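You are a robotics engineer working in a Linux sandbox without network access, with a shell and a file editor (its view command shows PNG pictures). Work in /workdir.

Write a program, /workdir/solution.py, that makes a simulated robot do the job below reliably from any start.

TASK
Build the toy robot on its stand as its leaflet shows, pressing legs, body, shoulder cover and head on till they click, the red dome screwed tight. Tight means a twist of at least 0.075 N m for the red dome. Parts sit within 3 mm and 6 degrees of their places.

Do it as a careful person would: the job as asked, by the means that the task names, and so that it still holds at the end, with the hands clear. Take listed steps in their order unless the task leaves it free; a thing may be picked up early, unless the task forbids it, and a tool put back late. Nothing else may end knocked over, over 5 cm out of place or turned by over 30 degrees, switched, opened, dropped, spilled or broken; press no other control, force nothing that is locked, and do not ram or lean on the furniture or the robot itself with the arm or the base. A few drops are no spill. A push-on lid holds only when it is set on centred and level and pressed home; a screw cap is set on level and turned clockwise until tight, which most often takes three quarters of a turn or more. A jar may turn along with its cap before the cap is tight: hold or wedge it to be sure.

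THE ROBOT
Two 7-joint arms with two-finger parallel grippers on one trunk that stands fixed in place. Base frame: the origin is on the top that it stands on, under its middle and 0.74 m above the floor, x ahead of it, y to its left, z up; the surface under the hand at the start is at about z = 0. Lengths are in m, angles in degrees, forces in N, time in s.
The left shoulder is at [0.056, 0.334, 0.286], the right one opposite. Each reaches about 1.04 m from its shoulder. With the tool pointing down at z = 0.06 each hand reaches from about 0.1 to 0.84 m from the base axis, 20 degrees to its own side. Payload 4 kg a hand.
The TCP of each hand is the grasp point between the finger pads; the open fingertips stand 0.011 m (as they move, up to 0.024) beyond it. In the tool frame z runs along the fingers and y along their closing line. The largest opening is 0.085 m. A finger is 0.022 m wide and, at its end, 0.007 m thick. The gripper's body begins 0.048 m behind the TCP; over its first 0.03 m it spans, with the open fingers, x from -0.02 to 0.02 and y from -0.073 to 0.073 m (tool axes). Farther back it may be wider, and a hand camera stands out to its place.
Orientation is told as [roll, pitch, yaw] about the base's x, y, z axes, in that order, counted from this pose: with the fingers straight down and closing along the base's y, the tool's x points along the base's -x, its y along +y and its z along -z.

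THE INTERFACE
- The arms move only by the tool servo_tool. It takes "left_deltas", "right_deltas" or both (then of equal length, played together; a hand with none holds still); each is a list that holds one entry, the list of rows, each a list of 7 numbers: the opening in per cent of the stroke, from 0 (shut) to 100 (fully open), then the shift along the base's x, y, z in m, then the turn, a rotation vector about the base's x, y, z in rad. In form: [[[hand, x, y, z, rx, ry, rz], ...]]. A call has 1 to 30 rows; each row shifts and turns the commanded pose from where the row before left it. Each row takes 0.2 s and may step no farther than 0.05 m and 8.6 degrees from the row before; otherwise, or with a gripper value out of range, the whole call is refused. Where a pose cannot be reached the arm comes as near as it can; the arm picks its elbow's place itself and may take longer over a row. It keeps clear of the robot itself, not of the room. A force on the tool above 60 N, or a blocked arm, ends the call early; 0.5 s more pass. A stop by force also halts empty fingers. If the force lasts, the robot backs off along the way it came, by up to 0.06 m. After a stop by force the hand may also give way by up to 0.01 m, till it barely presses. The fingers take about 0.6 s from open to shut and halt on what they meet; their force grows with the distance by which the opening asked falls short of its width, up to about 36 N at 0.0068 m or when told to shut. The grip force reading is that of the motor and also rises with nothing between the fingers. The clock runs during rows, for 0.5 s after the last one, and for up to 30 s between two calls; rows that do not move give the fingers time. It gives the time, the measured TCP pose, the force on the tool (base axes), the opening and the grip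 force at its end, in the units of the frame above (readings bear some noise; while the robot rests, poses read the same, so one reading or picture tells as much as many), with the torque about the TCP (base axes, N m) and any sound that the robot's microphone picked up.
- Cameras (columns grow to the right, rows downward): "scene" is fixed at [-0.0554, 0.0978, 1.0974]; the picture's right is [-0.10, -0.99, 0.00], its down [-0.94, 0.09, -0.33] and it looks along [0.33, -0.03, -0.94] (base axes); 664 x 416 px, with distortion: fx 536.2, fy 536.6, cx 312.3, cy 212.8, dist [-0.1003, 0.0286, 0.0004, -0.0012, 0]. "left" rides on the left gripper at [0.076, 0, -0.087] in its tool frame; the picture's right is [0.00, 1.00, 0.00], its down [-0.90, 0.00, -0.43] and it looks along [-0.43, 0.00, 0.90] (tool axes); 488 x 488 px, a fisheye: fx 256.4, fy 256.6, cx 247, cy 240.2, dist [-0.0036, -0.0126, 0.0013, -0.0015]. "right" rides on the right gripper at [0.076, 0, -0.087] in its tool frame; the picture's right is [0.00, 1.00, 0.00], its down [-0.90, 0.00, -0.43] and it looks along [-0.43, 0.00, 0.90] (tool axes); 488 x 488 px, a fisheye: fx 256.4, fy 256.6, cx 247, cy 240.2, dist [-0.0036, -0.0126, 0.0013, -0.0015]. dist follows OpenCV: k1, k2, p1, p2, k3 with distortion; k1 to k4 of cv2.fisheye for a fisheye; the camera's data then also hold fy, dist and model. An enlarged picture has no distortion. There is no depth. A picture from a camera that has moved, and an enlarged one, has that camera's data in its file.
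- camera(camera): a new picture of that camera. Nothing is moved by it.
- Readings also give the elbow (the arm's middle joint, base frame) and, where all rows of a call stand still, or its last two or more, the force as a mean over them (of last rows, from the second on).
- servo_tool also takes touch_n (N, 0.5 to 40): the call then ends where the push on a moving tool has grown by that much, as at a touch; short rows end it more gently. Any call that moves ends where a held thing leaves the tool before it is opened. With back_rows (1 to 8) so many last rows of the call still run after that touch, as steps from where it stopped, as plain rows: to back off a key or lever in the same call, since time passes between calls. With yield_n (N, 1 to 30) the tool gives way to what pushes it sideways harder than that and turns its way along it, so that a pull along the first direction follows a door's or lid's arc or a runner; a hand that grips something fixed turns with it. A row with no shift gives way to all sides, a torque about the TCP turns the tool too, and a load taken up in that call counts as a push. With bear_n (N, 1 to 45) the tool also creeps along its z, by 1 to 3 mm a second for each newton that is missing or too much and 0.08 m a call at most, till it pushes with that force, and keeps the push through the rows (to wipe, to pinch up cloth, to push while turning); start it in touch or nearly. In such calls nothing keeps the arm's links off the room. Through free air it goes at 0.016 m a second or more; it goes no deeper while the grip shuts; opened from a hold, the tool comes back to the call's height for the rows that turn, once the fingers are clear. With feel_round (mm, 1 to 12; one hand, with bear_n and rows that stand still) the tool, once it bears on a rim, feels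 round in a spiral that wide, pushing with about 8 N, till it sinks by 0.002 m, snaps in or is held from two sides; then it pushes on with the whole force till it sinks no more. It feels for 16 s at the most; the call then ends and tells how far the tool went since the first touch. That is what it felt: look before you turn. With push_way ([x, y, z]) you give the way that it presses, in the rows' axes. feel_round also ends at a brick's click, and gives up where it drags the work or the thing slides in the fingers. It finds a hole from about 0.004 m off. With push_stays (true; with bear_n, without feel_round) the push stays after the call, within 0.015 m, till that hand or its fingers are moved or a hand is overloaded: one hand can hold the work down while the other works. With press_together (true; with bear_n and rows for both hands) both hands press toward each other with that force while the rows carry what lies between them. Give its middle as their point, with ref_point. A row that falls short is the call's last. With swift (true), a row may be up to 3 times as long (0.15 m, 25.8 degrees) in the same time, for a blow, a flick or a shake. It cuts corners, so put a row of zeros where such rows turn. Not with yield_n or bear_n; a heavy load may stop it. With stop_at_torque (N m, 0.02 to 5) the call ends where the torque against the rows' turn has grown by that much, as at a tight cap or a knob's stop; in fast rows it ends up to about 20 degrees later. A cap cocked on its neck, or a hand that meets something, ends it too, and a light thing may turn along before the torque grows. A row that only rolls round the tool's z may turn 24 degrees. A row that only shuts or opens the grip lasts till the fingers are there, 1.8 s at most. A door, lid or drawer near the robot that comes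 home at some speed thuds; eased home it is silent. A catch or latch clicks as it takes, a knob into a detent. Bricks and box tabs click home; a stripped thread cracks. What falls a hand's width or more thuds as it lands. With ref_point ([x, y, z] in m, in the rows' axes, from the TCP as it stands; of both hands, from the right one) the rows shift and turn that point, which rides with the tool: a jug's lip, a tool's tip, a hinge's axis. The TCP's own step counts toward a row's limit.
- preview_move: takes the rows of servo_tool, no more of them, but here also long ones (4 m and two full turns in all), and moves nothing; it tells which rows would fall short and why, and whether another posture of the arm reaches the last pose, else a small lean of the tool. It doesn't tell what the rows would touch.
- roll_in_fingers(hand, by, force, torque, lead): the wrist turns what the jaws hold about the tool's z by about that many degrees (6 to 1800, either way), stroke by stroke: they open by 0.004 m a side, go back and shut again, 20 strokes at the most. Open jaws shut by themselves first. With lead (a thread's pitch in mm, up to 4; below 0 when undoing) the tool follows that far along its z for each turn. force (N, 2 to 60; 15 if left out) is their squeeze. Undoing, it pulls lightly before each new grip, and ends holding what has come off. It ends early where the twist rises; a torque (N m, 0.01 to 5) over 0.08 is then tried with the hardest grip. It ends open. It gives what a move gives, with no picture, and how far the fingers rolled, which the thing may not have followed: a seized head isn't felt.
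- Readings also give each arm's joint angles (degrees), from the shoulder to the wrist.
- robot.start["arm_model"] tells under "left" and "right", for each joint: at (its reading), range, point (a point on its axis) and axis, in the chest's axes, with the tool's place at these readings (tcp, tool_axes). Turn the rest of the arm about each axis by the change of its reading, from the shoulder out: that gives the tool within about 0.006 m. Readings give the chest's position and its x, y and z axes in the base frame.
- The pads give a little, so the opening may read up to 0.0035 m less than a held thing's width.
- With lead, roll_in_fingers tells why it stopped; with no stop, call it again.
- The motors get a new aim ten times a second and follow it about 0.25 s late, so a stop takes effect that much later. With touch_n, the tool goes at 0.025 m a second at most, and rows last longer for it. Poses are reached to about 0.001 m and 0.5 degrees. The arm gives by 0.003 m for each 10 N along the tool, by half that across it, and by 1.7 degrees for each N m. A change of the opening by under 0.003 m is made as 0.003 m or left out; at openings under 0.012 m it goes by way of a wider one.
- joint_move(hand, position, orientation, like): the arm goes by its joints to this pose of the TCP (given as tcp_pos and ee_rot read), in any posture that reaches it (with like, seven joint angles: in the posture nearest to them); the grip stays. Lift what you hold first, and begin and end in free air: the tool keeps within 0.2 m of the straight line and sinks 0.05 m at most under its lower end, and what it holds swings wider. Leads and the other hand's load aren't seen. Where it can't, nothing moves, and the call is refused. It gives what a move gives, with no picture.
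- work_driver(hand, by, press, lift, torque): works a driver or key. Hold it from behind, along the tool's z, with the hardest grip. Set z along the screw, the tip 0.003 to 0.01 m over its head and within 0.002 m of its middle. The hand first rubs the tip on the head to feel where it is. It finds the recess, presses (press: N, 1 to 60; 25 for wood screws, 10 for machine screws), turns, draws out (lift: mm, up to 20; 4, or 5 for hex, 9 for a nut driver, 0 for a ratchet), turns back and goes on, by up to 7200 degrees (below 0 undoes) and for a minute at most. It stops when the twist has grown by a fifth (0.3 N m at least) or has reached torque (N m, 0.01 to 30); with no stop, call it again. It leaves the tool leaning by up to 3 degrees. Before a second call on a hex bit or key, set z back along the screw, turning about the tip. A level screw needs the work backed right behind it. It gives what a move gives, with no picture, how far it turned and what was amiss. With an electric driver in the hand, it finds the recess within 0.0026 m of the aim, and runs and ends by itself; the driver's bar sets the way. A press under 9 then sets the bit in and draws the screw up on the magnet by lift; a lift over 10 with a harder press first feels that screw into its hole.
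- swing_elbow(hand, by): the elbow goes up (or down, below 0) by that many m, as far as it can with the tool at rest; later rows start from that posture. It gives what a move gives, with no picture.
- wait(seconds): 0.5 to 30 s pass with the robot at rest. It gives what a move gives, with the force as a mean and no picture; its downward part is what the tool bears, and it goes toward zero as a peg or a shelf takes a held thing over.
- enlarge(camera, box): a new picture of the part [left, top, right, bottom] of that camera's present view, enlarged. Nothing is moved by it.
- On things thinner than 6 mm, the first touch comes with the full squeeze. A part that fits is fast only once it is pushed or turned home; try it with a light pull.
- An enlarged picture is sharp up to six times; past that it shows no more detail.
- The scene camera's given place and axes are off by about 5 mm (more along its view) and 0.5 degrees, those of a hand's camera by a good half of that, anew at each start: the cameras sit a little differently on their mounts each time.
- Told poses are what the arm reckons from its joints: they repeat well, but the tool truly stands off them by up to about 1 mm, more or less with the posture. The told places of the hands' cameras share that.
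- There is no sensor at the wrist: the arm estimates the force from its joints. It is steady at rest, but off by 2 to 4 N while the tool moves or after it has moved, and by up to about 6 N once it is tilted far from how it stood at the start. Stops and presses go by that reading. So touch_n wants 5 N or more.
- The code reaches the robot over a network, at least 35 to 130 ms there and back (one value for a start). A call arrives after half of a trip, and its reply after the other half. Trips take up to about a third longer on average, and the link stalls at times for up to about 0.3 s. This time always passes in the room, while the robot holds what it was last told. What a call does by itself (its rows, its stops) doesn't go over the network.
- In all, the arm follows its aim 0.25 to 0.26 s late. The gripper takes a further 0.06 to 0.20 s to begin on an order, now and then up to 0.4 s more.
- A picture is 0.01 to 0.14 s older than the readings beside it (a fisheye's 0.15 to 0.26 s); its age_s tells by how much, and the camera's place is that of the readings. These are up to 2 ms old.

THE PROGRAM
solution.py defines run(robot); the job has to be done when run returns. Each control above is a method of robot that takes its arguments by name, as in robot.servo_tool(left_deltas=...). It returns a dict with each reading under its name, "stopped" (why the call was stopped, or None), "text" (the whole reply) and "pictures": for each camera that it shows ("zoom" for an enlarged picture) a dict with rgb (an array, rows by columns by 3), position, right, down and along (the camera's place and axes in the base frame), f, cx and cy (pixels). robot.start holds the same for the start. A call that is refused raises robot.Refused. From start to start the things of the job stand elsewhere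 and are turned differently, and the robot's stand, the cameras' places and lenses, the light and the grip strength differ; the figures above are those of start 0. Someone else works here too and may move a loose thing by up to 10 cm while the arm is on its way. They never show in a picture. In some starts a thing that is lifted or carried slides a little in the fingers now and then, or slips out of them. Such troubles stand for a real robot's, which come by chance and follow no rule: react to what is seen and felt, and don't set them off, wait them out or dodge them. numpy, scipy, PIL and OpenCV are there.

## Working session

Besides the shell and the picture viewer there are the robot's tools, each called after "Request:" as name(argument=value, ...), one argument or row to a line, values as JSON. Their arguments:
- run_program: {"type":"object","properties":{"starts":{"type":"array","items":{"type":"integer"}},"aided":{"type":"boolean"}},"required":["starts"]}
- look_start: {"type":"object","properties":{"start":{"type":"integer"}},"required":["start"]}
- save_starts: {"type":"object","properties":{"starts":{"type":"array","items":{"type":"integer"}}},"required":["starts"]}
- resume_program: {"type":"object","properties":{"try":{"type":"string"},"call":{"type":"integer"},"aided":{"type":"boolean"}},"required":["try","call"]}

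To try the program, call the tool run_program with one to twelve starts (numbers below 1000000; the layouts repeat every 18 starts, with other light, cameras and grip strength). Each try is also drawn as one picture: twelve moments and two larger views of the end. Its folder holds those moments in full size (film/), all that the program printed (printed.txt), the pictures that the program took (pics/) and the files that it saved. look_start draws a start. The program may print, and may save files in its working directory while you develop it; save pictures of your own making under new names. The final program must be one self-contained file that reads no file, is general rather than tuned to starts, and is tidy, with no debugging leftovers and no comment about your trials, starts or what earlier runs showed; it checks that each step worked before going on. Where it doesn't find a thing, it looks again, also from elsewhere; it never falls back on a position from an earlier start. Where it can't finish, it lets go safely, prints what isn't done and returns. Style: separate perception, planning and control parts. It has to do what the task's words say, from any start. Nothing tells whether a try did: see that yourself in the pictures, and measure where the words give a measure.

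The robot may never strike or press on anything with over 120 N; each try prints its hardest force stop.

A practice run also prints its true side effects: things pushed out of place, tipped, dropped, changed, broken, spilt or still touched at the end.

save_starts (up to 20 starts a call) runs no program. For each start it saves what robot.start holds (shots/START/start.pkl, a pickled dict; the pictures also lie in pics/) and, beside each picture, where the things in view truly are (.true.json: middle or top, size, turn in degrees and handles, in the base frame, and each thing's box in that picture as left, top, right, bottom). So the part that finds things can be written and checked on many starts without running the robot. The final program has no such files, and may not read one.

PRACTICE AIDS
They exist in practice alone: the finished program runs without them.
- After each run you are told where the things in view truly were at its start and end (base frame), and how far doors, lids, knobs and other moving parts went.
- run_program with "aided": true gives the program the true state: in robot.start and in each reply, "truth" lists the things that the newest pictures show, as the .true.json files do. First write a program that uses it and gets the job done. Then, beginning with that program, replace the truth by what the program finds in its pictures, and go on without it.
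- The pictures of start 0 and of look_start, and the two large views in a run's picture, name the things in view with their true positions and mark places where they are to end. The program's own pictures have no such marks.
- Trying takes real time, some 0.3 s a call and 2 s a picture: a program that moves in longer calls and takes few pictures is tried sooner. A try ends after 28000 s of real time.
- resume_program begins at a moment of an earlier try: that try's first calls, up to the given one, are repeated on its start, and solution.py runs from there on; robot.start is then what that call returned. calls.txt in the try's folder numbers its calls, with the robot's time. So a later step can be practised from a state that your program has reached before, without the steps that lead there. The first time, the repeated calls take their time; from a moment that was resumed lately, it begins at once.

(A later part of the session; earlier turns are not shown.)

View /workdir/pics/m.png

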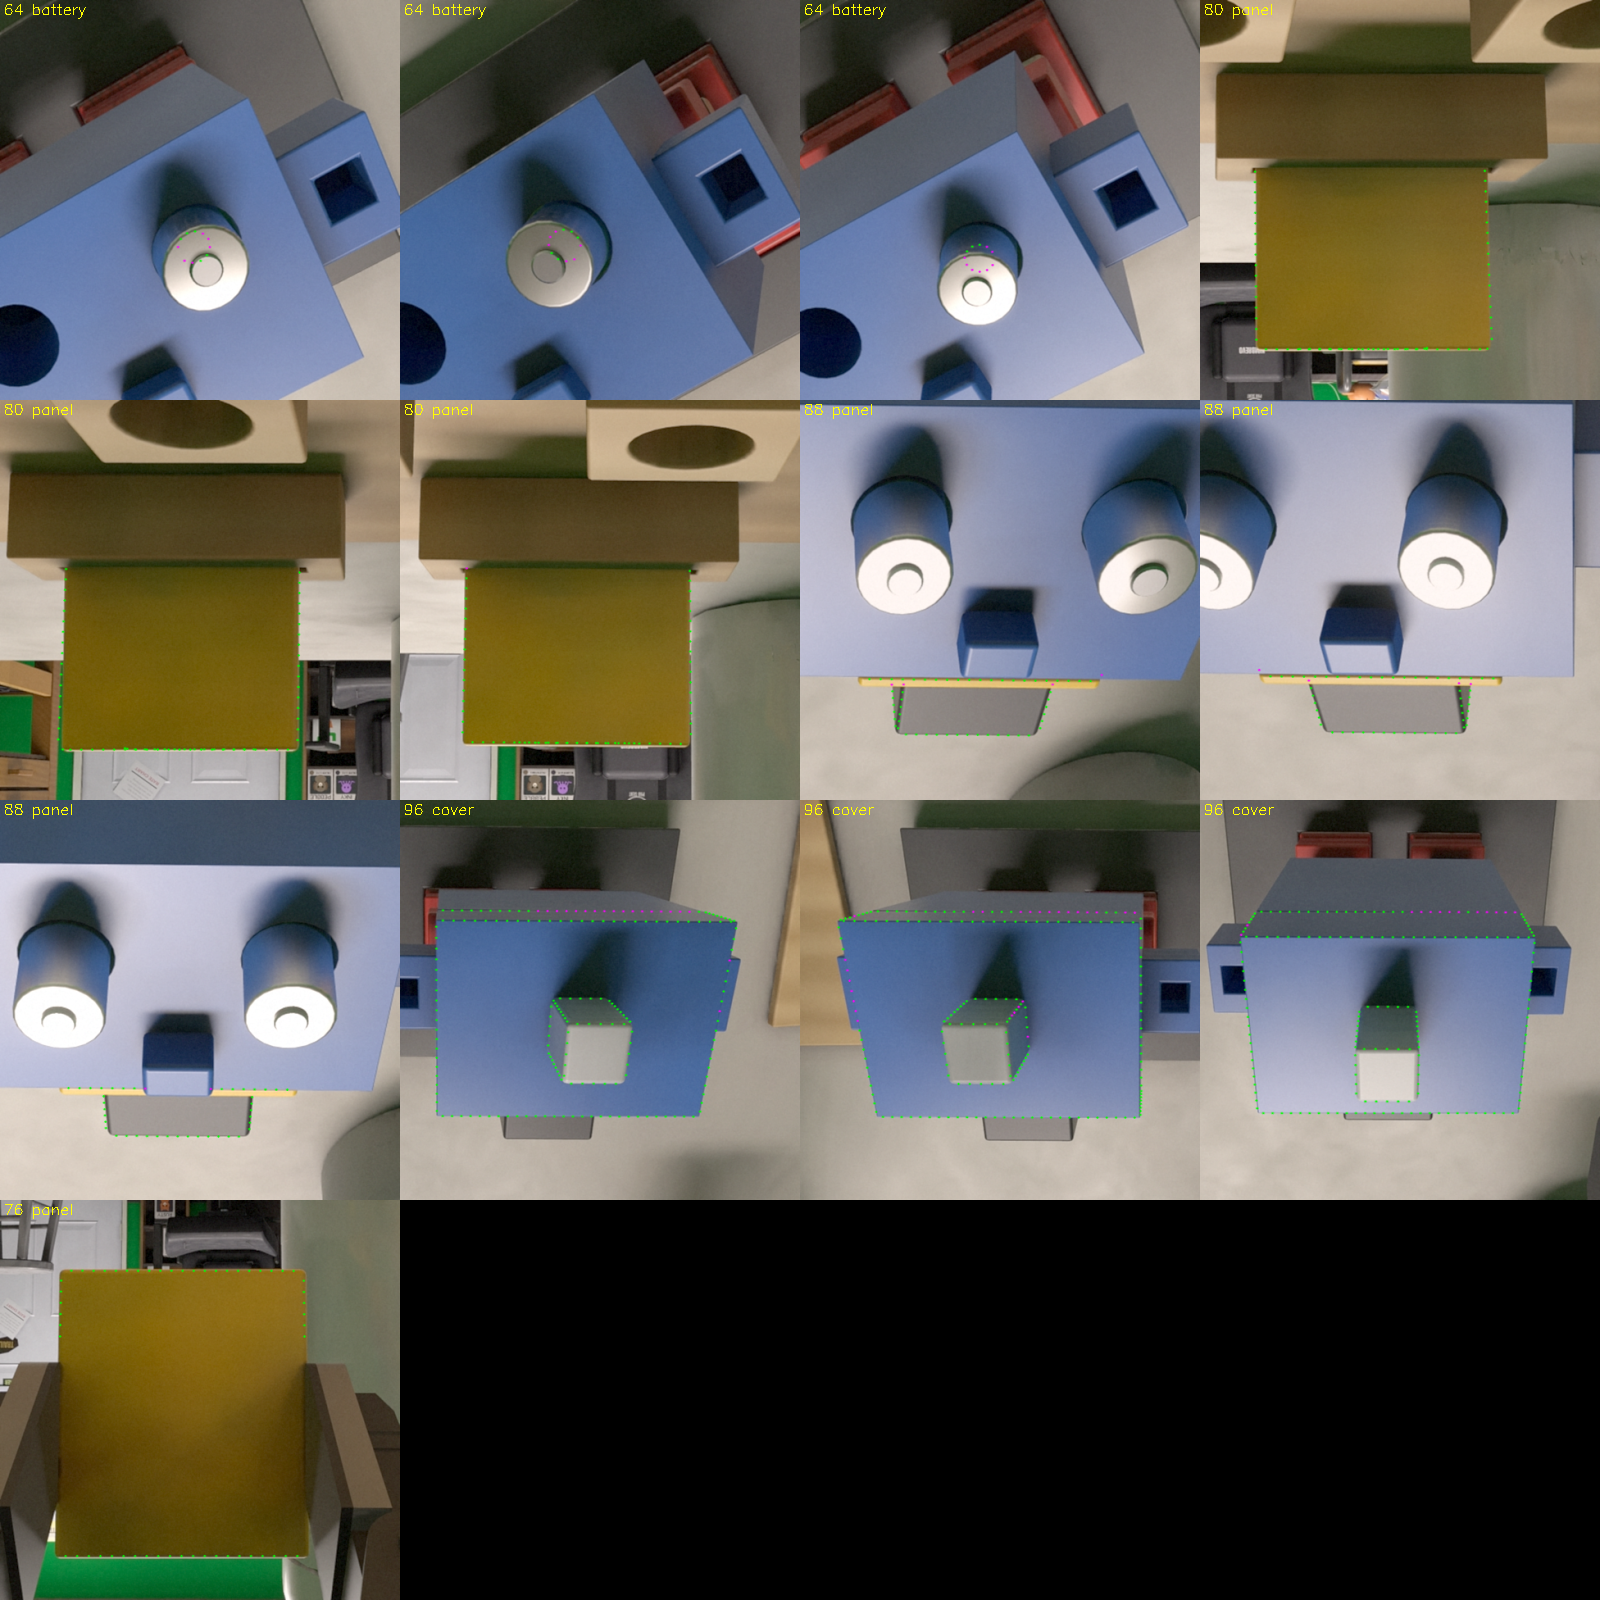

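```bash
cd /workdir/dev; wc -l *.py; cat b_models.py
```

```text
   177 a_geometry.py
    94 b_models.py
   187 b_shapes.py
   200 c_fit.py
   446 c_search.py
    42 c_track.py
   253 d_kinematics.py
    91 devfit.py
    24 dv.py
    80 e_grasps.py
   299 e_plan.py
   122 f_hand.py
    11 fake.py
   176 g_crew.py
   170 h_build.py
    45 lib0.py
    10 show.py
    14 t_cal.py
    28 t_detect.py
    13 t_miss.py
    35 t_plan.py
    15 t_view.py
    25 tri.py
    58 x_dev.py
    58 x_hooks.py
    40 x_survey.py
  2713 total


def holder(x, y, size, top, hole=None, circular=False):
    """A wooden holder on a board, with the hole in its top."""
    pieces = [block(around(x, size[0]), around(y, size[1]), (9, top), WOOD, 0.3)]
    return pieces + ([mark(EZ, around(x, hole[0]), around(y, hole[1]), (top, top), circular=circular)] if hole else [])


SIDES = (-1, 1)
SHAPES = {
    'stand': Shape(block(150, 110, (0, 18), DARK), *[mark(EZ, around(s * 25, 33.2), 57.2, (18, 18)) for s in SIDES],
                   mark(-EY, 80, (-55, -55), (3, 15), YELLOW), step=3.0),
    'foot': Shape(block(32, 56, (0, 9), RED, 0.8), block(32, (-8, 26), (9, 24), RED),
                  block(30, (-26, -9), (6, 15), RED, 2.5), mark(EZ, 13.2, around(8, 13.2), (24, 24))),
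    'leg': Shape(block(21, 21, (11, 51), GREY, 1.5), block(12, 12, (0, 11), GREY, 1.0), post(10, (51, 62), GREY, 0.8),
                 *[block(22, 22, around(z, 2), DARK, 0.3) for z in (26, 31, 36)], turns=4),
    'hip': Shape(block(78, 34, (0, 18), RED, 0.8), block(30, 16, (18, 28), RED, 0.8),
                 *[mark(-EZ, around(s * 25, 11), 11, (0, 0), circular=True) for s in SIDES], turns=2),
    'body': Shape(block(70, 50, (0, 62), BLUE, 0.3), block(12, (-17.6, -10.4), (62, 70), BLUE, 0.8),
                  *[block((s * 35, s * 53), 22, (30, 50), BLUE) for s in SIDES],
                  *[block((s * 22.5, s * 25.5), (-31, -25), (10, 38), BLUE, 0.3) for s in SIDES],
                  *[block((s * 18.5, s * 22.5), (-31, -29), (10, 38), BLUE, 0.3) for s in SIDES],
                  block(51, (-31, -25), (7, 10), BLUE, 0.3),
                  *[mark(EZ, around(s * 45.2, 8.8), 9.2, (50, 50)) for s in SIDES],
                  *[mark(EZ, around(s * 17.5, 15), around(7, 15), (62, 62), circular=True) for s in SIDES],
                  mark(-EZ, 31, 17, (0, 0)), step=2.5),
    'battery': Shape(post(14, (0, 36), GREEN), post(14, (36, 48.5), ANY), post(5.5, (48.5, 50), ANY), step=1.5,
                     turns=0),
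    'panel': Shape(block(44, (-3, 0), (0, 50), YELLOW, 0.8), block(28, (-18, -3), (29, 49), DARK, 1.0)),
    'cover': Shape(block(70, 50, (0, 20), BLUE, 0.3), block(14, 14, (20, 42), GREY, 0.8),
                   mark(-EY, 40, (-25, -25), (5, 15), YELLOW), step=2.5),
    'arm': Shape(block(16, 16, (18, 72), GREY, 1.5), block((-10, 24), 21, (72, 90), RED, 2.5),
                 block(around(17, 8), 8, (58, 72), RED, 0.8), block(12, 24, (13.5, 18), RED, 1.0),
                 *[block(12, (s * 7.5, s * 12), (0, 13.5), RED, 1.0) for s in SIDES],
                 *[block(17, 17, around(z, 1.6), DARK, 0.3) for z in (41, 46)]),
    'collar': Shape(post(36, (0, 10), YELLOW, 0.2), mark(EZ, 21, 21, (10, 10), circular=True),
                    mark(-EZ, 21, 21, (0, 0), circular=True), turns=0, reversible=True),
    'head': Shape(block(56, 42, (0, 40), GREY, 0.8), post(5, (40, 48.5), ANY, 0.8),
                  *[mark(EZ, around(s * 21.7, 6), 6, (40, 40), circular=True) for s in SIDES],
                  *[mark(-EY, around(s * 12, 12), (-21, -21), around(24.7, 12), YELLOW, True) for s in SIDES],
                  mark(-EY, 28, (-21, -21), (6.3, 13.4)), step=2.5),
    'dome': Shape(post(22, (0, 12.5), RED, 2.0), post(20.6, (2, 24.4), RED, 10.0), step=1.5, turns=0),
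    'antenna': Shape(post(8, (10, 42), YELLOW), post(5, (0, 10), YELLOW), post(12, (42, 52), YELLOW, 3.5), step=1.5,
                     turns=0),
    'board': Shape(block(230, 260, (0, 9), WOOD, 0.3), step=4.0, turns=2),
    'slot board': Shape(block(230, 260, (0, 9), WOOD, 0.3), *holder(-75, 70, (18, 60), 26.5, (3.8, 45.4)),
                        *[p for y in (-100, -40) for p in holder(10, y, (28, 28), 23, (13.2, 13.2))],
                        *[p for y in (55, 105) for p in holder(-5, y, (26, 26), 26, (15.2, 15.2), True)], step=4.0),
    'post board': Shape(block(230, 260, (0, 9), WOOD, 0.3), *holder(85, 70, (18, 18), 23), *holder(50, 0, (18, 18), 23),
                        *[p for x in (0, 80) for p in holder(x, -83, (22, 18.5), 85, (9, 9))], step=4.0),
    'leaflet': Shape(block(418, (0, 4), (0, 296), GREY, 0.3),
                     *[mark(-EY, around(x, 79), (0, 0), (6.3, 92)) for x in range(-160, 161, 80)], step=8.0),
}
# Things that stand level on the table: their pose when unturned, their usual turn and how far that may be off.
FURNISHINGS = {'board': (pose(), 0, 10), 'post board': None, 'slot board': None, 'stand': (pose(), 0, 180),
               'leaflet': (pose(turn(EX, -30.0), (0, 0, 0.007)), -90, 8)}
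COUNTS = {'body': 1, 'cover': 1, 'hip': 1, 'foot': 2, 'panel': 1, 'collar': 1, 'antenna': 2, 'head': 1, 'arm': 2,
          'dome': 1, 'battery': 2, 'leg': 2}


class Joint(NamedTuple):
    """Where parts of a kind sit on their host, how deep they enter it, how far they may slide home by themselves."""
    host: str
    places: list
    entry: float
    drop: float = 0.0
    clicks: bool = False
    peg: tuple = (0.0, 0.0, 0.0)


def at(x, y, z, degrees=0.0):
    return pose(turn(EZ, degrees), MM * np.array([x, y, z]))


ARM_PEG = (17 * MM, 0.0, 58 * MM)
LEAFLET = {
    'foot': Joint('stand', [at(s * 25, 0, 12) for s in SIDES], 6 * MM),
    'leg': Joint('foot', [at(0, 8, 13)], 11 * MM, clicks=True),
    'hip': Joint('leg', [at(0, 0, 51)], 11 * MM),
    'body': Joint('hip', [at(0, 0, 18)], 10 * MM, clicks=True),
    'battery': Joint('body', [at(s * 17.5, 7, 12) for s in SIDES], 50 * MM, 20 * MM),
    'panel': Joint('body', [at(0, -25.5, 10)], 28 * MM, 20 * MM),
    'cover': Joint('body', [at(0, 0, 62)], 8 * MM, clicks=True),
    'arm': Joint('body', [at(-62.2, 0, -22), at(62.2, 0, -22, 180.0)], 14 * MM, peg=ARM_PEG),
    'collar': Joint('cover', [at(0, 0, 20)], 22 * MM, 14 * MM),
    'head': Joint('cover', [at(0, 0, 30)], 12 * MM, clicks=True),
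    'dome': Joint('head', [at(0, 0, 40)], 8.5 * MM),
    'antenna': Joint('head', [at(s * 21.7, 0, 30) for s in SIDES], 10 * MM),
}
HOLDERS = {
    'arm': Joint('post board', [at(x, -83 - s * 17, 13, s * 90.0) for x in (0, 80) for s in SIDES], 14 * MM,
                 peg=ARM_PEG),
    'panel': Joint('slot board', [at(-75 + s * 1.5, 70, 10, -s * 90.0) for s in SIDES], 16.5 * MM, 8 * MM),
}
```

```bash
cd /workdir/dev; cat e_grasps.py e_plan.py
```

```text
# ======================================================================================================================
# Planning: grasps, and the places where a part can be taken or left with them
# ======================================================================================================================

PLAY = 0.008
HALF_TURN = pose(turn(EZ, np.array([0.0, 180.0])))


class Grasps:
    """The ways to hold a shape: tool poses in its frame, in groups of one orientation, and how poor each hold is."""

    def __init__(self, shape):
        rows, eye = [], np.eye(3)
        ways = [(axis, degrees) for axis in ((0, 1, 2) if shape.turns in (1, 2) else (0,))
                for degrees in np.arange(0.0, 360 if shape.turns in (1, 2) else 181, 15)]
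        for group, (axis, degrees) in enumerate(ways):
            z = turn(eye[axis], degrees) @ eye[axis - 1]
            holds = self.holds(shape, axis, np.array([np.cross(eye[axis], z), eye[axis], z]).T)
            rows += [(group, *hold) for hold in self.thinned(shape, holds)]
        self.groups, self.tools, self.widths, self.centres, self.spreads, self.flaws = map(np.array, zip(*rows))

    @staticmethod
    def thinned(shape, holds):
        """The best of the holds that are not too near each other and in which only the pads touch the shape."""
        clear = np.zeros(len(holds), bool)
        tools, widths = np.array([hold[0] for hold in holds]), np.array([hold[1] for hold in holds])
        for width in np.unique(widths):
            hand = Boxes.join([finger_boxes(width + 0.004), PALM])
            clear[widths == width] = hand.at(tools[widths == width]).gap(shape.boxes, 0.002) > 0.0009
        kept, pitch = [], np.array([2.0, 1.0, 1.0]) * max(shape.size / 30, 1.9 * MM)
        for k in np.argsort([hold[-1] for hold in holds]):
            if clear[k]:
                kept.append(holds[k])
                clear &= (np.abs((tools[:, :3, 3] - tools[k, :3, 3]) @ tools[k, :3, :3]) > pitch).any(1)
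        return kept

    @staticmethod
    def faces(shape, axis, points):
        """How far the shape reaches to either side along an axis, on the lines through the points."""
        sides = np.full((2,) + points.shape[:-1], -1.0)
        for piece in (piece for piece in shape.pieces if piece.face is None):
            offset = np.abs(points - piece.centre) * (1 - np.eye(3)[axis])
            reach = np.where((offset <= piece.half).all(-1), piece.half[axis], -1.0)
            if piece.circular and axis < 2:
                reach = reach * np.sqrt(np.maximum(1 - (offset[..., 1 - axis] / piece.half[0]) ** 2, 0.3))
            if piece.bevel > 3 * MM:
                beyond = np.maximum(points[..., 2] - piece.centre[2] - piece.half[2] + piece.bevel, 0)
                reach = reach - piece.bevel + np.sqrt(np.maximum(piece.bevel ** 2 - beyond ** 2, 0))
            sides = np.maximum(sides, [reach - piece.centre[axis], reach + piece.centre[axis]])
        return sides

    def holds(self, shape, axis, R):
        """Rows of: the tool's pose, the width, the middle and spread of the faces that the pads press, and the flaw."""
        outline, middle = shape.hull @ R, (shape.weight @ R)[0]
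        count = int(np.abs(outline[:, 0] - middle).max() / (3 * MM)) + 2
        xs = middle + MM * np.arange(-3 * count - 13, 3 * count + 14)
        zs = np.arange(outline[:, 2].min() - 36 * MM, min(outline[:, 2].max(), outline[:, 2].min() + 0.05) + 0.008, MM)
        grid = np.stack(np.meshgrid(xs, zs, indexing='ij'), -1)
        windows = np.lib.stride_tricks.sliding_window_view
        sides = windows(self.faces(shape, axis, grid @ R[:, ::2].T), (27, 40), (1, 2))[:, ::3, ::2]
        tips = grid[13:-13:3, 37:-2:2]
        reach = sides.max((3, 4))
        pressed = (sides[..., 4:-4, 12:-4] > np.maximum(reach, -0.5)[..., None, None] - 0.6 * MM).all(0)
        offsets = MM * np.stack(np.meshgrid(np.arange(-9, 10), np.arange(-25, -1), indexing='ij'), -1).reshape(-1, 2)
        rows = []
        for i, j in zip(*np.nonzero((pressed.sum((2, 3)) > 14) & (reach.sum(0) < STROKE - PLAY - MM))):
            patch = offsets[pressed[i, j].ravel()]
            (across, back), width = patch.mean(0), round(reach[:, i, j].sum(), 4)
            narrow, broad = np.sqrt(np.abs(np.linalg.eigvalsh(np.cov(patch.T))))
            tip = R @ (tips[i, j, 0], (reach[1, i, j] - reach[0, i, j]) / 2, tips[i, j, 1])
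            centre, spread = tip + R @ (across, 0, back), np.hypot(narrow, broad) + MM
            flaw = (0.008 / spread + 0.001 / (narrow + MM) + np.linalg.norm(centre - shape.weight) / 0.04
                    + (across / 0.006) ** 2 + (min(back + 0.014, 0) / 0.008) ** 2 + 3 * max(0.0055 + back, 0) / 0.003)
            rows.append((pose(R, tip - R[:, 2] * tip_reach(width)), width, centre, spread, flaw))
        return [row for row in rows if row[-1] < 4.5]


grasps_of = functools.cache(Grasps)


# ======================================================================================================================
# Planning: how a part gets from where it lies to its seat
# ======================================================================================================================

ROOM = Boxes.join([TABLE, WALL_AND_SHELF, SIDE_WALL, MAST])
PARKING = {'left': pose(TOOL_DOWN, (0.25, 0.75, 0.3)), 'right': pose(TOOL_DOWN, (0.25, -0.52, 0.3))}
VIEWING = (turn(EZ, np.arange(0.0, 360, 30))[:, None] @ turn(EX, np.array([0.0, -20, 20]))[:, None, None]
           @ turn(EY, np.array([0.0, -20, 20, -40]))[:, None, None, None]).reshape(-1, 3, 3) @ TOOL_DOWN
UNSEEN_HEIGHTS = ((0.0, 0.11), (0.49, 0.2), (0.54, 0.3))
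STANDOFF, HOVER, REGRASP = 0.07, 0.04, 2.2


class Bench:
    """What stands on the table, and the corners of the part of it that has been looked over."""

    def __init__(self):
        self.things, self.cloths = [], NOTHING
        self.low = self.high = np.zeros(2)

    def of_kind(self, kind):
        return [thing for thing in self.things if thing.kind == kind]

    def others(self, *without):
        return [thing for thing in self.things if thing not in without]

    def obstacles(self, *without):
        sides = [(-1.5, self.low[1] - 0.06), (self.high[1] + 0.06, 1.5)] if self.of_kind('leaflet') else [(-1.5, 1.5)]
        unseen = Boxes.spanning(*[(x, 0.7, *side, 0.0, z) for side in sides for x, z in UNSEEN_HEIGHTS])
        return Boxes.join([ROOM, unseen, self.cloths, boxes_of(self.others(*without))])

    def free_spots(self, part, count=24):
        """The level spots with the most room for a part."""
        spots = lattice((0.12, self.low[1] + 0.05), (0.46, self.high[1] - 0.05), 0.015).reshape(-1, 3)
        ring = 0.5 * part.shape.size * turn(EZ, np.arange(0.0, 360, 45)) @ EX
        heights = top_heights(spots[:, None] + ring, plates_of(self.things))
        spots = (spots + heights[:, :1] * EZ)[np.ptp(heights, axis=1) < MM]
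        room = Boxes.join([solids_of(self.others(part)), self.cloths]).distances(spots + 0.015 * EZ).min(1)
        worth = np.where(room > 0.5 * part.shape.size + 0.004, np.minimum(room, 0.08), -np.inf)
        worth, kept = worth - 0.03 * np.linalg.norm(spots - part.middle, axis=1), []
        while len(kept) < count and np.isfinite(worth).any():
            kept.append(spots[worth.argmax()])
            worth[np.linalg.norm(spots - kept[-1], axis=1) < 0.04] = -np.inf
        return np.reshape(kept, (-1, 3))


class Seat:
    """A place for a part on its hosts; a part that sits on two lies in line with them."""

    def __init__(self, joint, place, hosts):
        self.joint, self.place, self.hosts = joint, place, hosts

    @property
    def pose(self):
        poses = np.array([host.pose @ self.place for host in self.hosts])
        across = poses[0, :3, 0] if len(poses) == 1 else poses[1, :3, 3] - poses[0, :3, 3]
        across = across * np.sign(across @ poses[0, :3, 0])
        return pose(turn(EZ, heading(across)), poses[:, :3, 3].mean(0))

    def taken(self, kind, bench, *without):
        """Whether a part of this kind sits there."""
        peg = carry(self.pose, [self.joint.peg])[0]
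        return any(np.linalg.norm((carry(thing.pose, [self.joint.peg])[0] - peg)[:2]) < 0.006
                   for thing in bench.of_kind(kind) if thing not in without)


def seats_on(kind, joint, hosts):
    groups = [hosts] if kind == 'hip' else [[host] for host in hosts]
    return [Seat(joint, place, group) for group in groups for place in joint.places]


@functools.cache
def jaw_boxes(width):
    """The room that the fingers take as they close on a thing of this width."""
    wide = finger_boxes(width + PLAY)
    return Boxes.join([finger_boxes(width)[:2], wide[:4], wide[4:].grown(1.5 * MM)])


def penalty(gaps, least, ample):
    return np.where(gaps < least, np.inf, ramp(gaps, ample, least))


def hand_costs(tools, widths, obstacles, strict=1.0):
    """What it costs to have the hand at each tool pose, for its tilt and for tight room."""
    tilts, widths = slant(-tools[..., :3, 2]), np.broadcast_to(widths, tools.shape[:-2])
    costs = np.where((tilts < 95) & (tools[..., 2, 3] > 0), (tilts / 55) ** 2, np.inf)
    for width in np.unique(widths):
        chosen = np.isfinite(costs) & (widths == width)
        costs[chosen] += penalty(jaw_boxes(width).at(tools[chosen]).gap(obstacles, 0.005), 0.0015 * strict, 0.005)
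    chosen = np.isfinite(costs)
    costs[chosen] += penalty(PALM.at(tools[chosen]).gap(obstacles, 0.016), 0.002 + 0.004 * strict, 0.016)
    return costs


class Arm:
    """One arm as the planner sees it, with the other one parked."""

    def __init__(self, side, chains):
        other = next(name for name in chains if name != side)
        _, postures, awkward = chains[other].postures(PARKING[other][None])
        self.side, self.chain, self.partner = side, chains[side], chains[other].boxes(postures[awkward.argmin()])

    def postures(self, tools, obstacles):
        """The postures that reach the tool poses with the arm clear: the index of the pose, the posture, its cost."""
        index, q, awkward = self.chain.postures(tools)
        costs = 1.5 * awkward + penalty(self.chain.room(q, Boxes.join([obstacles, self.partner])), 0.008, 0.03)
        keep = costs < 3.0
        return index[keep], q[keep], costs[keep]

    def costs(self, tools):
        index, _, costs = self.postures(tools, ROOM)
        least = np.full(len(tools), np.inf)
        np.minimum.at(least, index, costs)
        return least

    def viewpoint(self, thing, bearing, distance, obstacles, others, near):
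        """The cost and the posture for a good look down at a thing from about this bearing."""
        swing, steep, farther = (v.ravel() for v in np.meshgrid([0, -25, 25, -50, 50], [36, 24, 48, 10], [1, 1.3, 1.7]))
        sights = -turn(EZ, 1.0 * bearing + swing) @ turn(EY, 1.0 * steep) @ EZ
        eyes = thing.middle - sights * distance * farther[:, None]
        probes = thing.middle + 0.6 * (thing.hull - thing.middle)
        hidden = np.array([others.hide(probes[probes[:, 2] >= thing.middle[2]], eye).mean() for eye in eyes])
        seen = sights @ (VIEWING @ CAMERA_AXES)
        x, y = np.moveaxis(seen[..., :2] / np.maximum(seen[..., 2:], 0.01), -1, 0)
        costs = (np.abs(swing) / 30 + np.abs(steep - 36) / 18 + 2 * (farther - 1) + 4 * hidden
                 + slant(-VIEWING[:, None, :, 2]) / 50 + np.where((np.abs(x) < 0.3) & (-0.5 < y) & (y < 0.22), 0, np.inf))
        order = np.argsort(costs, axis=None)[:np.isfinite(costs).sum()]
        for batch in np.array_split(order, len(order) // 120):
            turned, eye = np.unravel_index(batch, costs.shape)
            tools = pose(VIEWING[turned], eyes[eye] - VIEWING[turned] @ CAMERA_PLACE)
            clear = hand_boxes(STROKE).at(tools).gap(Boxes.join([obstacles, self.partner]), 0.03) > 0.022
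            index, postures, awkward = self.postures(tools[clear], obstacles)
            totals = costs.ravel()[batch[clear][index]] + awkward + 0.25 * np.abs(postures - near).max(1)
            if (awkward < 1.2).any():
                return totals.min(), postures[totals.argmin()]
        return np.inf, None

    def entrance(self, tool, shifts, hand, obstacles, near):
        """The posture at the first shift of the tool pose, if the hand can go straight from that to each shift."""
        ways = [shifted(tool, np.linspace(0, 1, 8)[1:, None] * shift) for shift in shifts]
        if hand.at(np.concatenate(ways)).gap(Boxes.join([obstacles, self.chain.column]), 0.002).min() < 0.0:
            return None
        _, postures, costs = self.postures(tool[None], obstacles)
        for q in postures[np.argsort(costs + 0.08 * np.abs(postures - near).sum(1))][:4]:
            paths = [self.chain.follow(q, way) for way in ways]
            if all(path is not None and self.chain.room(path, obstacles).min() > 0.005 for path in paths):
                return paths[0][-1]
        return None


class Berth:
    """A pose in which a part is taken or left; `costs` rates it by arm, drop, likeness, grasp and half turn."""

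    def __init__(self, shape, T, obstacles, arms, seat=None):
        self.shape, self.seat, self.onward = shape, seat, np.inf
        self.drops = np.linspace(0, seat.joint.drop, 1 + int(seat.joint.drop / 0.0066)) if seat else np.zeros(1)
        self.poses = shifted(T @ shape.likenesses(), self.drops[:, None, None] * EZ)
        grasps = grasps_of(shape)
        tools = self.poses[:, :, None, None] @ (grasps.tools[:, None] @ HALF_TURN)
        costs = hand_costs(tools, grasps.widths[:, None], obstacles)
        costs += self.surcharges(grasps.tools, grasps.centres, grasps.spreads)[..., None]
        self.costs = np.array([costs + self.arm_costs(arm, tools, costs, grasps.groups) if arm else costs + 0.3
                               for arm in arms])

    def surcharges(self, holds, centres, spreads):
        """What a drop costs, and a hold that a push into the seat would twist; the dome is held from straight above."""
        poses = self.poses[:, :, None]
        if self.seat is None:
            return np.zeros(poses.shape[:2] + spreads.shape)
        R = poses[..., :3, :3]
        levers = (R @ centres[..., None] + poses[..., :3, 3:])[..., 0] - carry(self.seat.pose, [self.seat.joint.peg])
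        twists = np.abs((np.cross(levers, EZ) * (R @ holds[:, :3, 1:2])[..., 0]).sum(-1))
        costs = 0.3 * twists / spreads + 50 * self.drops[:, None, None]
        if self.shape is SHAPES['dome']:
            costs += np.where((slant(-holds[:, :3, 2]) < 6) & (np.linalg.norm(holds[:, :2, 3], axis=1) < 0.002), 0, np.inf)
        return costs

    @staticmethod
    def arm_costs(arm, tools, costs, groups):
        """The arm's costs, worked out once for all holds that turn the tool alike."""
        _, likeness, grasp, half = np.indices(costs.shape, sparse=True)
        keys = np.broadcast_to((likeness * (groups.max() + 1) + groups[grasp]) * 2 + half, costs.shape)
        order = np.argsort(costs, axis=None)[:np.isfinite(costs).sum()]
        used, first = np.unique(keys.ravel()[order], return_index=True)
        table = np.full(keys.max() + 1, np.inf)
        table[used] = arm.costs(tools.reshape(-1, 4, 4)[order[first]])
        return table[keys]

    def leaving(self):
        return self.costs.min((1, 2))

    def taking(self):
        return self.costs[:, 0].min(1) + grasps_of(self.shape).flaws[:, None]


class Pick(NamedTuple):
    """How to take a part: its pose, the tool's pose in it and the posture from which the hand goes in."""
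    arm: Arm
    pose: np.ndarray
    grasp: int
    hold: np.ndarray
    posture: np.ndarray


class Placing(NamedTuple):
    """Where to leave a part: the seat if any, its pose there, how far above that it is let go, the posture over it."""
    seat: Seat
    pose: np.ndarray
    drop: float
    posture: np.ndarray


class Itinerary:
    """The cheapest ways of a part to one of the seats, by way of a holder or the table where it needs another grip."""

    def __init__(self, bench, arms, part, seats, regrasp):
        self.bench, self.arms, self.part, self.grasps = bench, arms, part, grasps_of(part.shape)
        self.obstacles, shape = bench.obstacles(part), part.shape
        self.goals = [Berth(shape, seat.pose, self.obstacles, arms, seat) for seat in seats]
        holder = HOLDERS.get(part.kind)
        holders = seats_on(part.kind, holder, bench.of_kind(holder.host)) if holder else []
        self.stops = [Berth(shape, seat.pose, self.obstacles, arms, seat) for seat in holders
                      if not seat.taken(part.kind, bench, part) and self.fits(seat)]
        self.stops += [Berth(shape, T, TABLE, [None]) for T, margin in shape.rests
                       if margin > 20 and (shape.turns or T[2, 2] > 0.99)]
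        for goal in self.goals:
            goal.onward = 0.0
        for _ in range(3):
            self.remaining = functools.reduce(np.minimum, [b.leaving + b.onward for b in self.goals + self.stops])
            for stop in self.stops:
                stop.onward = regrasp + (stop.taking + self.remaining).min()

    def fits(self, seat):
        others = Boxes.join([boxes_of(self.bench.others(self.part, *seat.hosts)), self.bench.cloths])
        return self.part.shape.boxes.at(seat.pose).gap(others) > 0.002

    def pick(self, postures, active):
        """The best way to take the part from the arms' postures, favouring the active arm; None if there is none."""
        start = Berth(self.part.shape, self.part.pose, self.obstacles, self.arms)
        totals = start.costs[:, 0] + (self.grasps.flaws[:, None] + self.remaining)[:, None]
        totals += np.array([0.4 * (arm.side != active) for arm in self.arms])[:, None, None, None]
        for _ in range(40):
            if not np.isfinite(totals).any():
                break
            side, likeness, grasp, half = np.unravel_index(totals.argmin(), totals.shape)
            arm, T, hold = self.arms[side], start.poses[0, likeness], self.grasps.tools[grasp] @ HALF_TURN[half]
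            tool, hand = T @ hold, Boxes.join([jaw_boxes(self.grasps.widths[grasp]), PALM])
            shifts = [-STANDOFF * tool[:3, 2], STANDOFF * EZ]
            posture = arm.entrance(tool, shifts, hand, self.obstacles, postures[arm.side])
            placing = posture is not None and self.placing(arm, grasp, hold, posture, 1.0, totals.min())
            if placing:
                loaded = Boxes.join([hand, self.part.shape.boxes.at(inverse(hold))])
                if Router(arm.chain, Boxes.join([self.obstacles, arm.partner]), loaded, [posture, placing.posture]).route():
                    return Pick(arm, T, grasp, hold, posture)
            totals[side, likeness, self.grasps.groups == self.grasps.groups[grasp], half] += 0.5
            totals[side, likeness, grasp, half] = np.inf
        return None

    def placing(self, arm, grasp, hold, near, strict=0.0, budget=np.inf):
        """The best place to leave the part that the arm holds so; None if there is none within the budget."""
        grasps, options = self.grasps, []
        for berth in self.goals + self.stops:
            costs = hand_costs(berth.poses @ hold, grasps.widths[grasp], self.obstacles if berth.seat else TABLE, strict)
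            costs += berth.surcharges(hold[None], grasps.centres[[grasp]], grasps.spreads[[grasp]])[..., 0]
            if berth.seat:
                costs += arm.costs((berth.poses @ hold).reshape(-1, 4, 4)).reshape(costs.shape)
            options += [(cost + berth.onward, berth, index) for index, cost in np.ndenumerate(costs)
                        if cost + berth.onward < budget and (berth.seat or cost == costs.min())]
        for _, berth, (drop, likeness) in sorted(options, key=lambda option: option[0])[:8]:
            T, drop = berth.poses[0, likeness], berth.drops[drop]
            for T in [T] if berth.seat else self.on_table(berth, T, arm, grasp, hold, strict):
                tool, hand = shifted(T, drop * EZ) @ hold, Boxes.join([jaw_boxes(grasps.widths[grasp]), PALM])
                shifts = [(HOVER + (berth.seat.joint.entry - drop if berth.seat else 0)) * EZ, -STANDOFF * tool[:3, 2]]
                posture = arm.entrance(tool, shifts, hand.grown((strict - 1) * MM), self.obstacles, near)
                if posture is not None:
                    return Placing(berth.seat, T, drop, posture)
        return None

    def on_table(self, berth, rest, arm, grasp, hold, strict):
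        """Poses on free spots in which the part can be left so and then be taken with a better grip."""
        grasps = self.grasps
        moves = pose(turn(EZ, np.arange(0.0, 360, 30)), self.bench.free_spots(self.part)[:, None]).reshape(-1, 4, 4)
        costs = hand_costs(moves @ rest @ hold, grasps.widths[grasp], self.obstacles, strict)
        moves, costs = moves[np.argsort(costs)[:120]], np.sort(costs)[:120]
        costs += arm.costs(moves @ rest @ hold)
        totals = berth.costs[:, 0] + (grasps.flaws[:, None] + self.remaining)[:, None]
        ceiling, onward = totals.min() + 2.0, np.full(len(moves), np.inf)
        for _ in range(6):
            side, likeness, then, half = best = np.unravel_index(totals.argmin(), totals.shape)
            if totals[best] < ceiling:
                tools = moves @ berth.poses[0, likeness] @ grasps.tools[then] @ HALF_TURN[half]
                onward = np.minimum(onward, hand_costs(tools, grasps.widths[then], self.obstacles)
                                    + self.arms[side].costs(tools) + totals[best] - berth.costs[0, 0][best[1:]])
            totals[side, :, grasps.groups == grasps.groups[then]] = np.inf
        order = np.argsort(costs + onward)[:4]
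        return moves[order[np.isfinite(costs + onward)[order]]] @ rest
```

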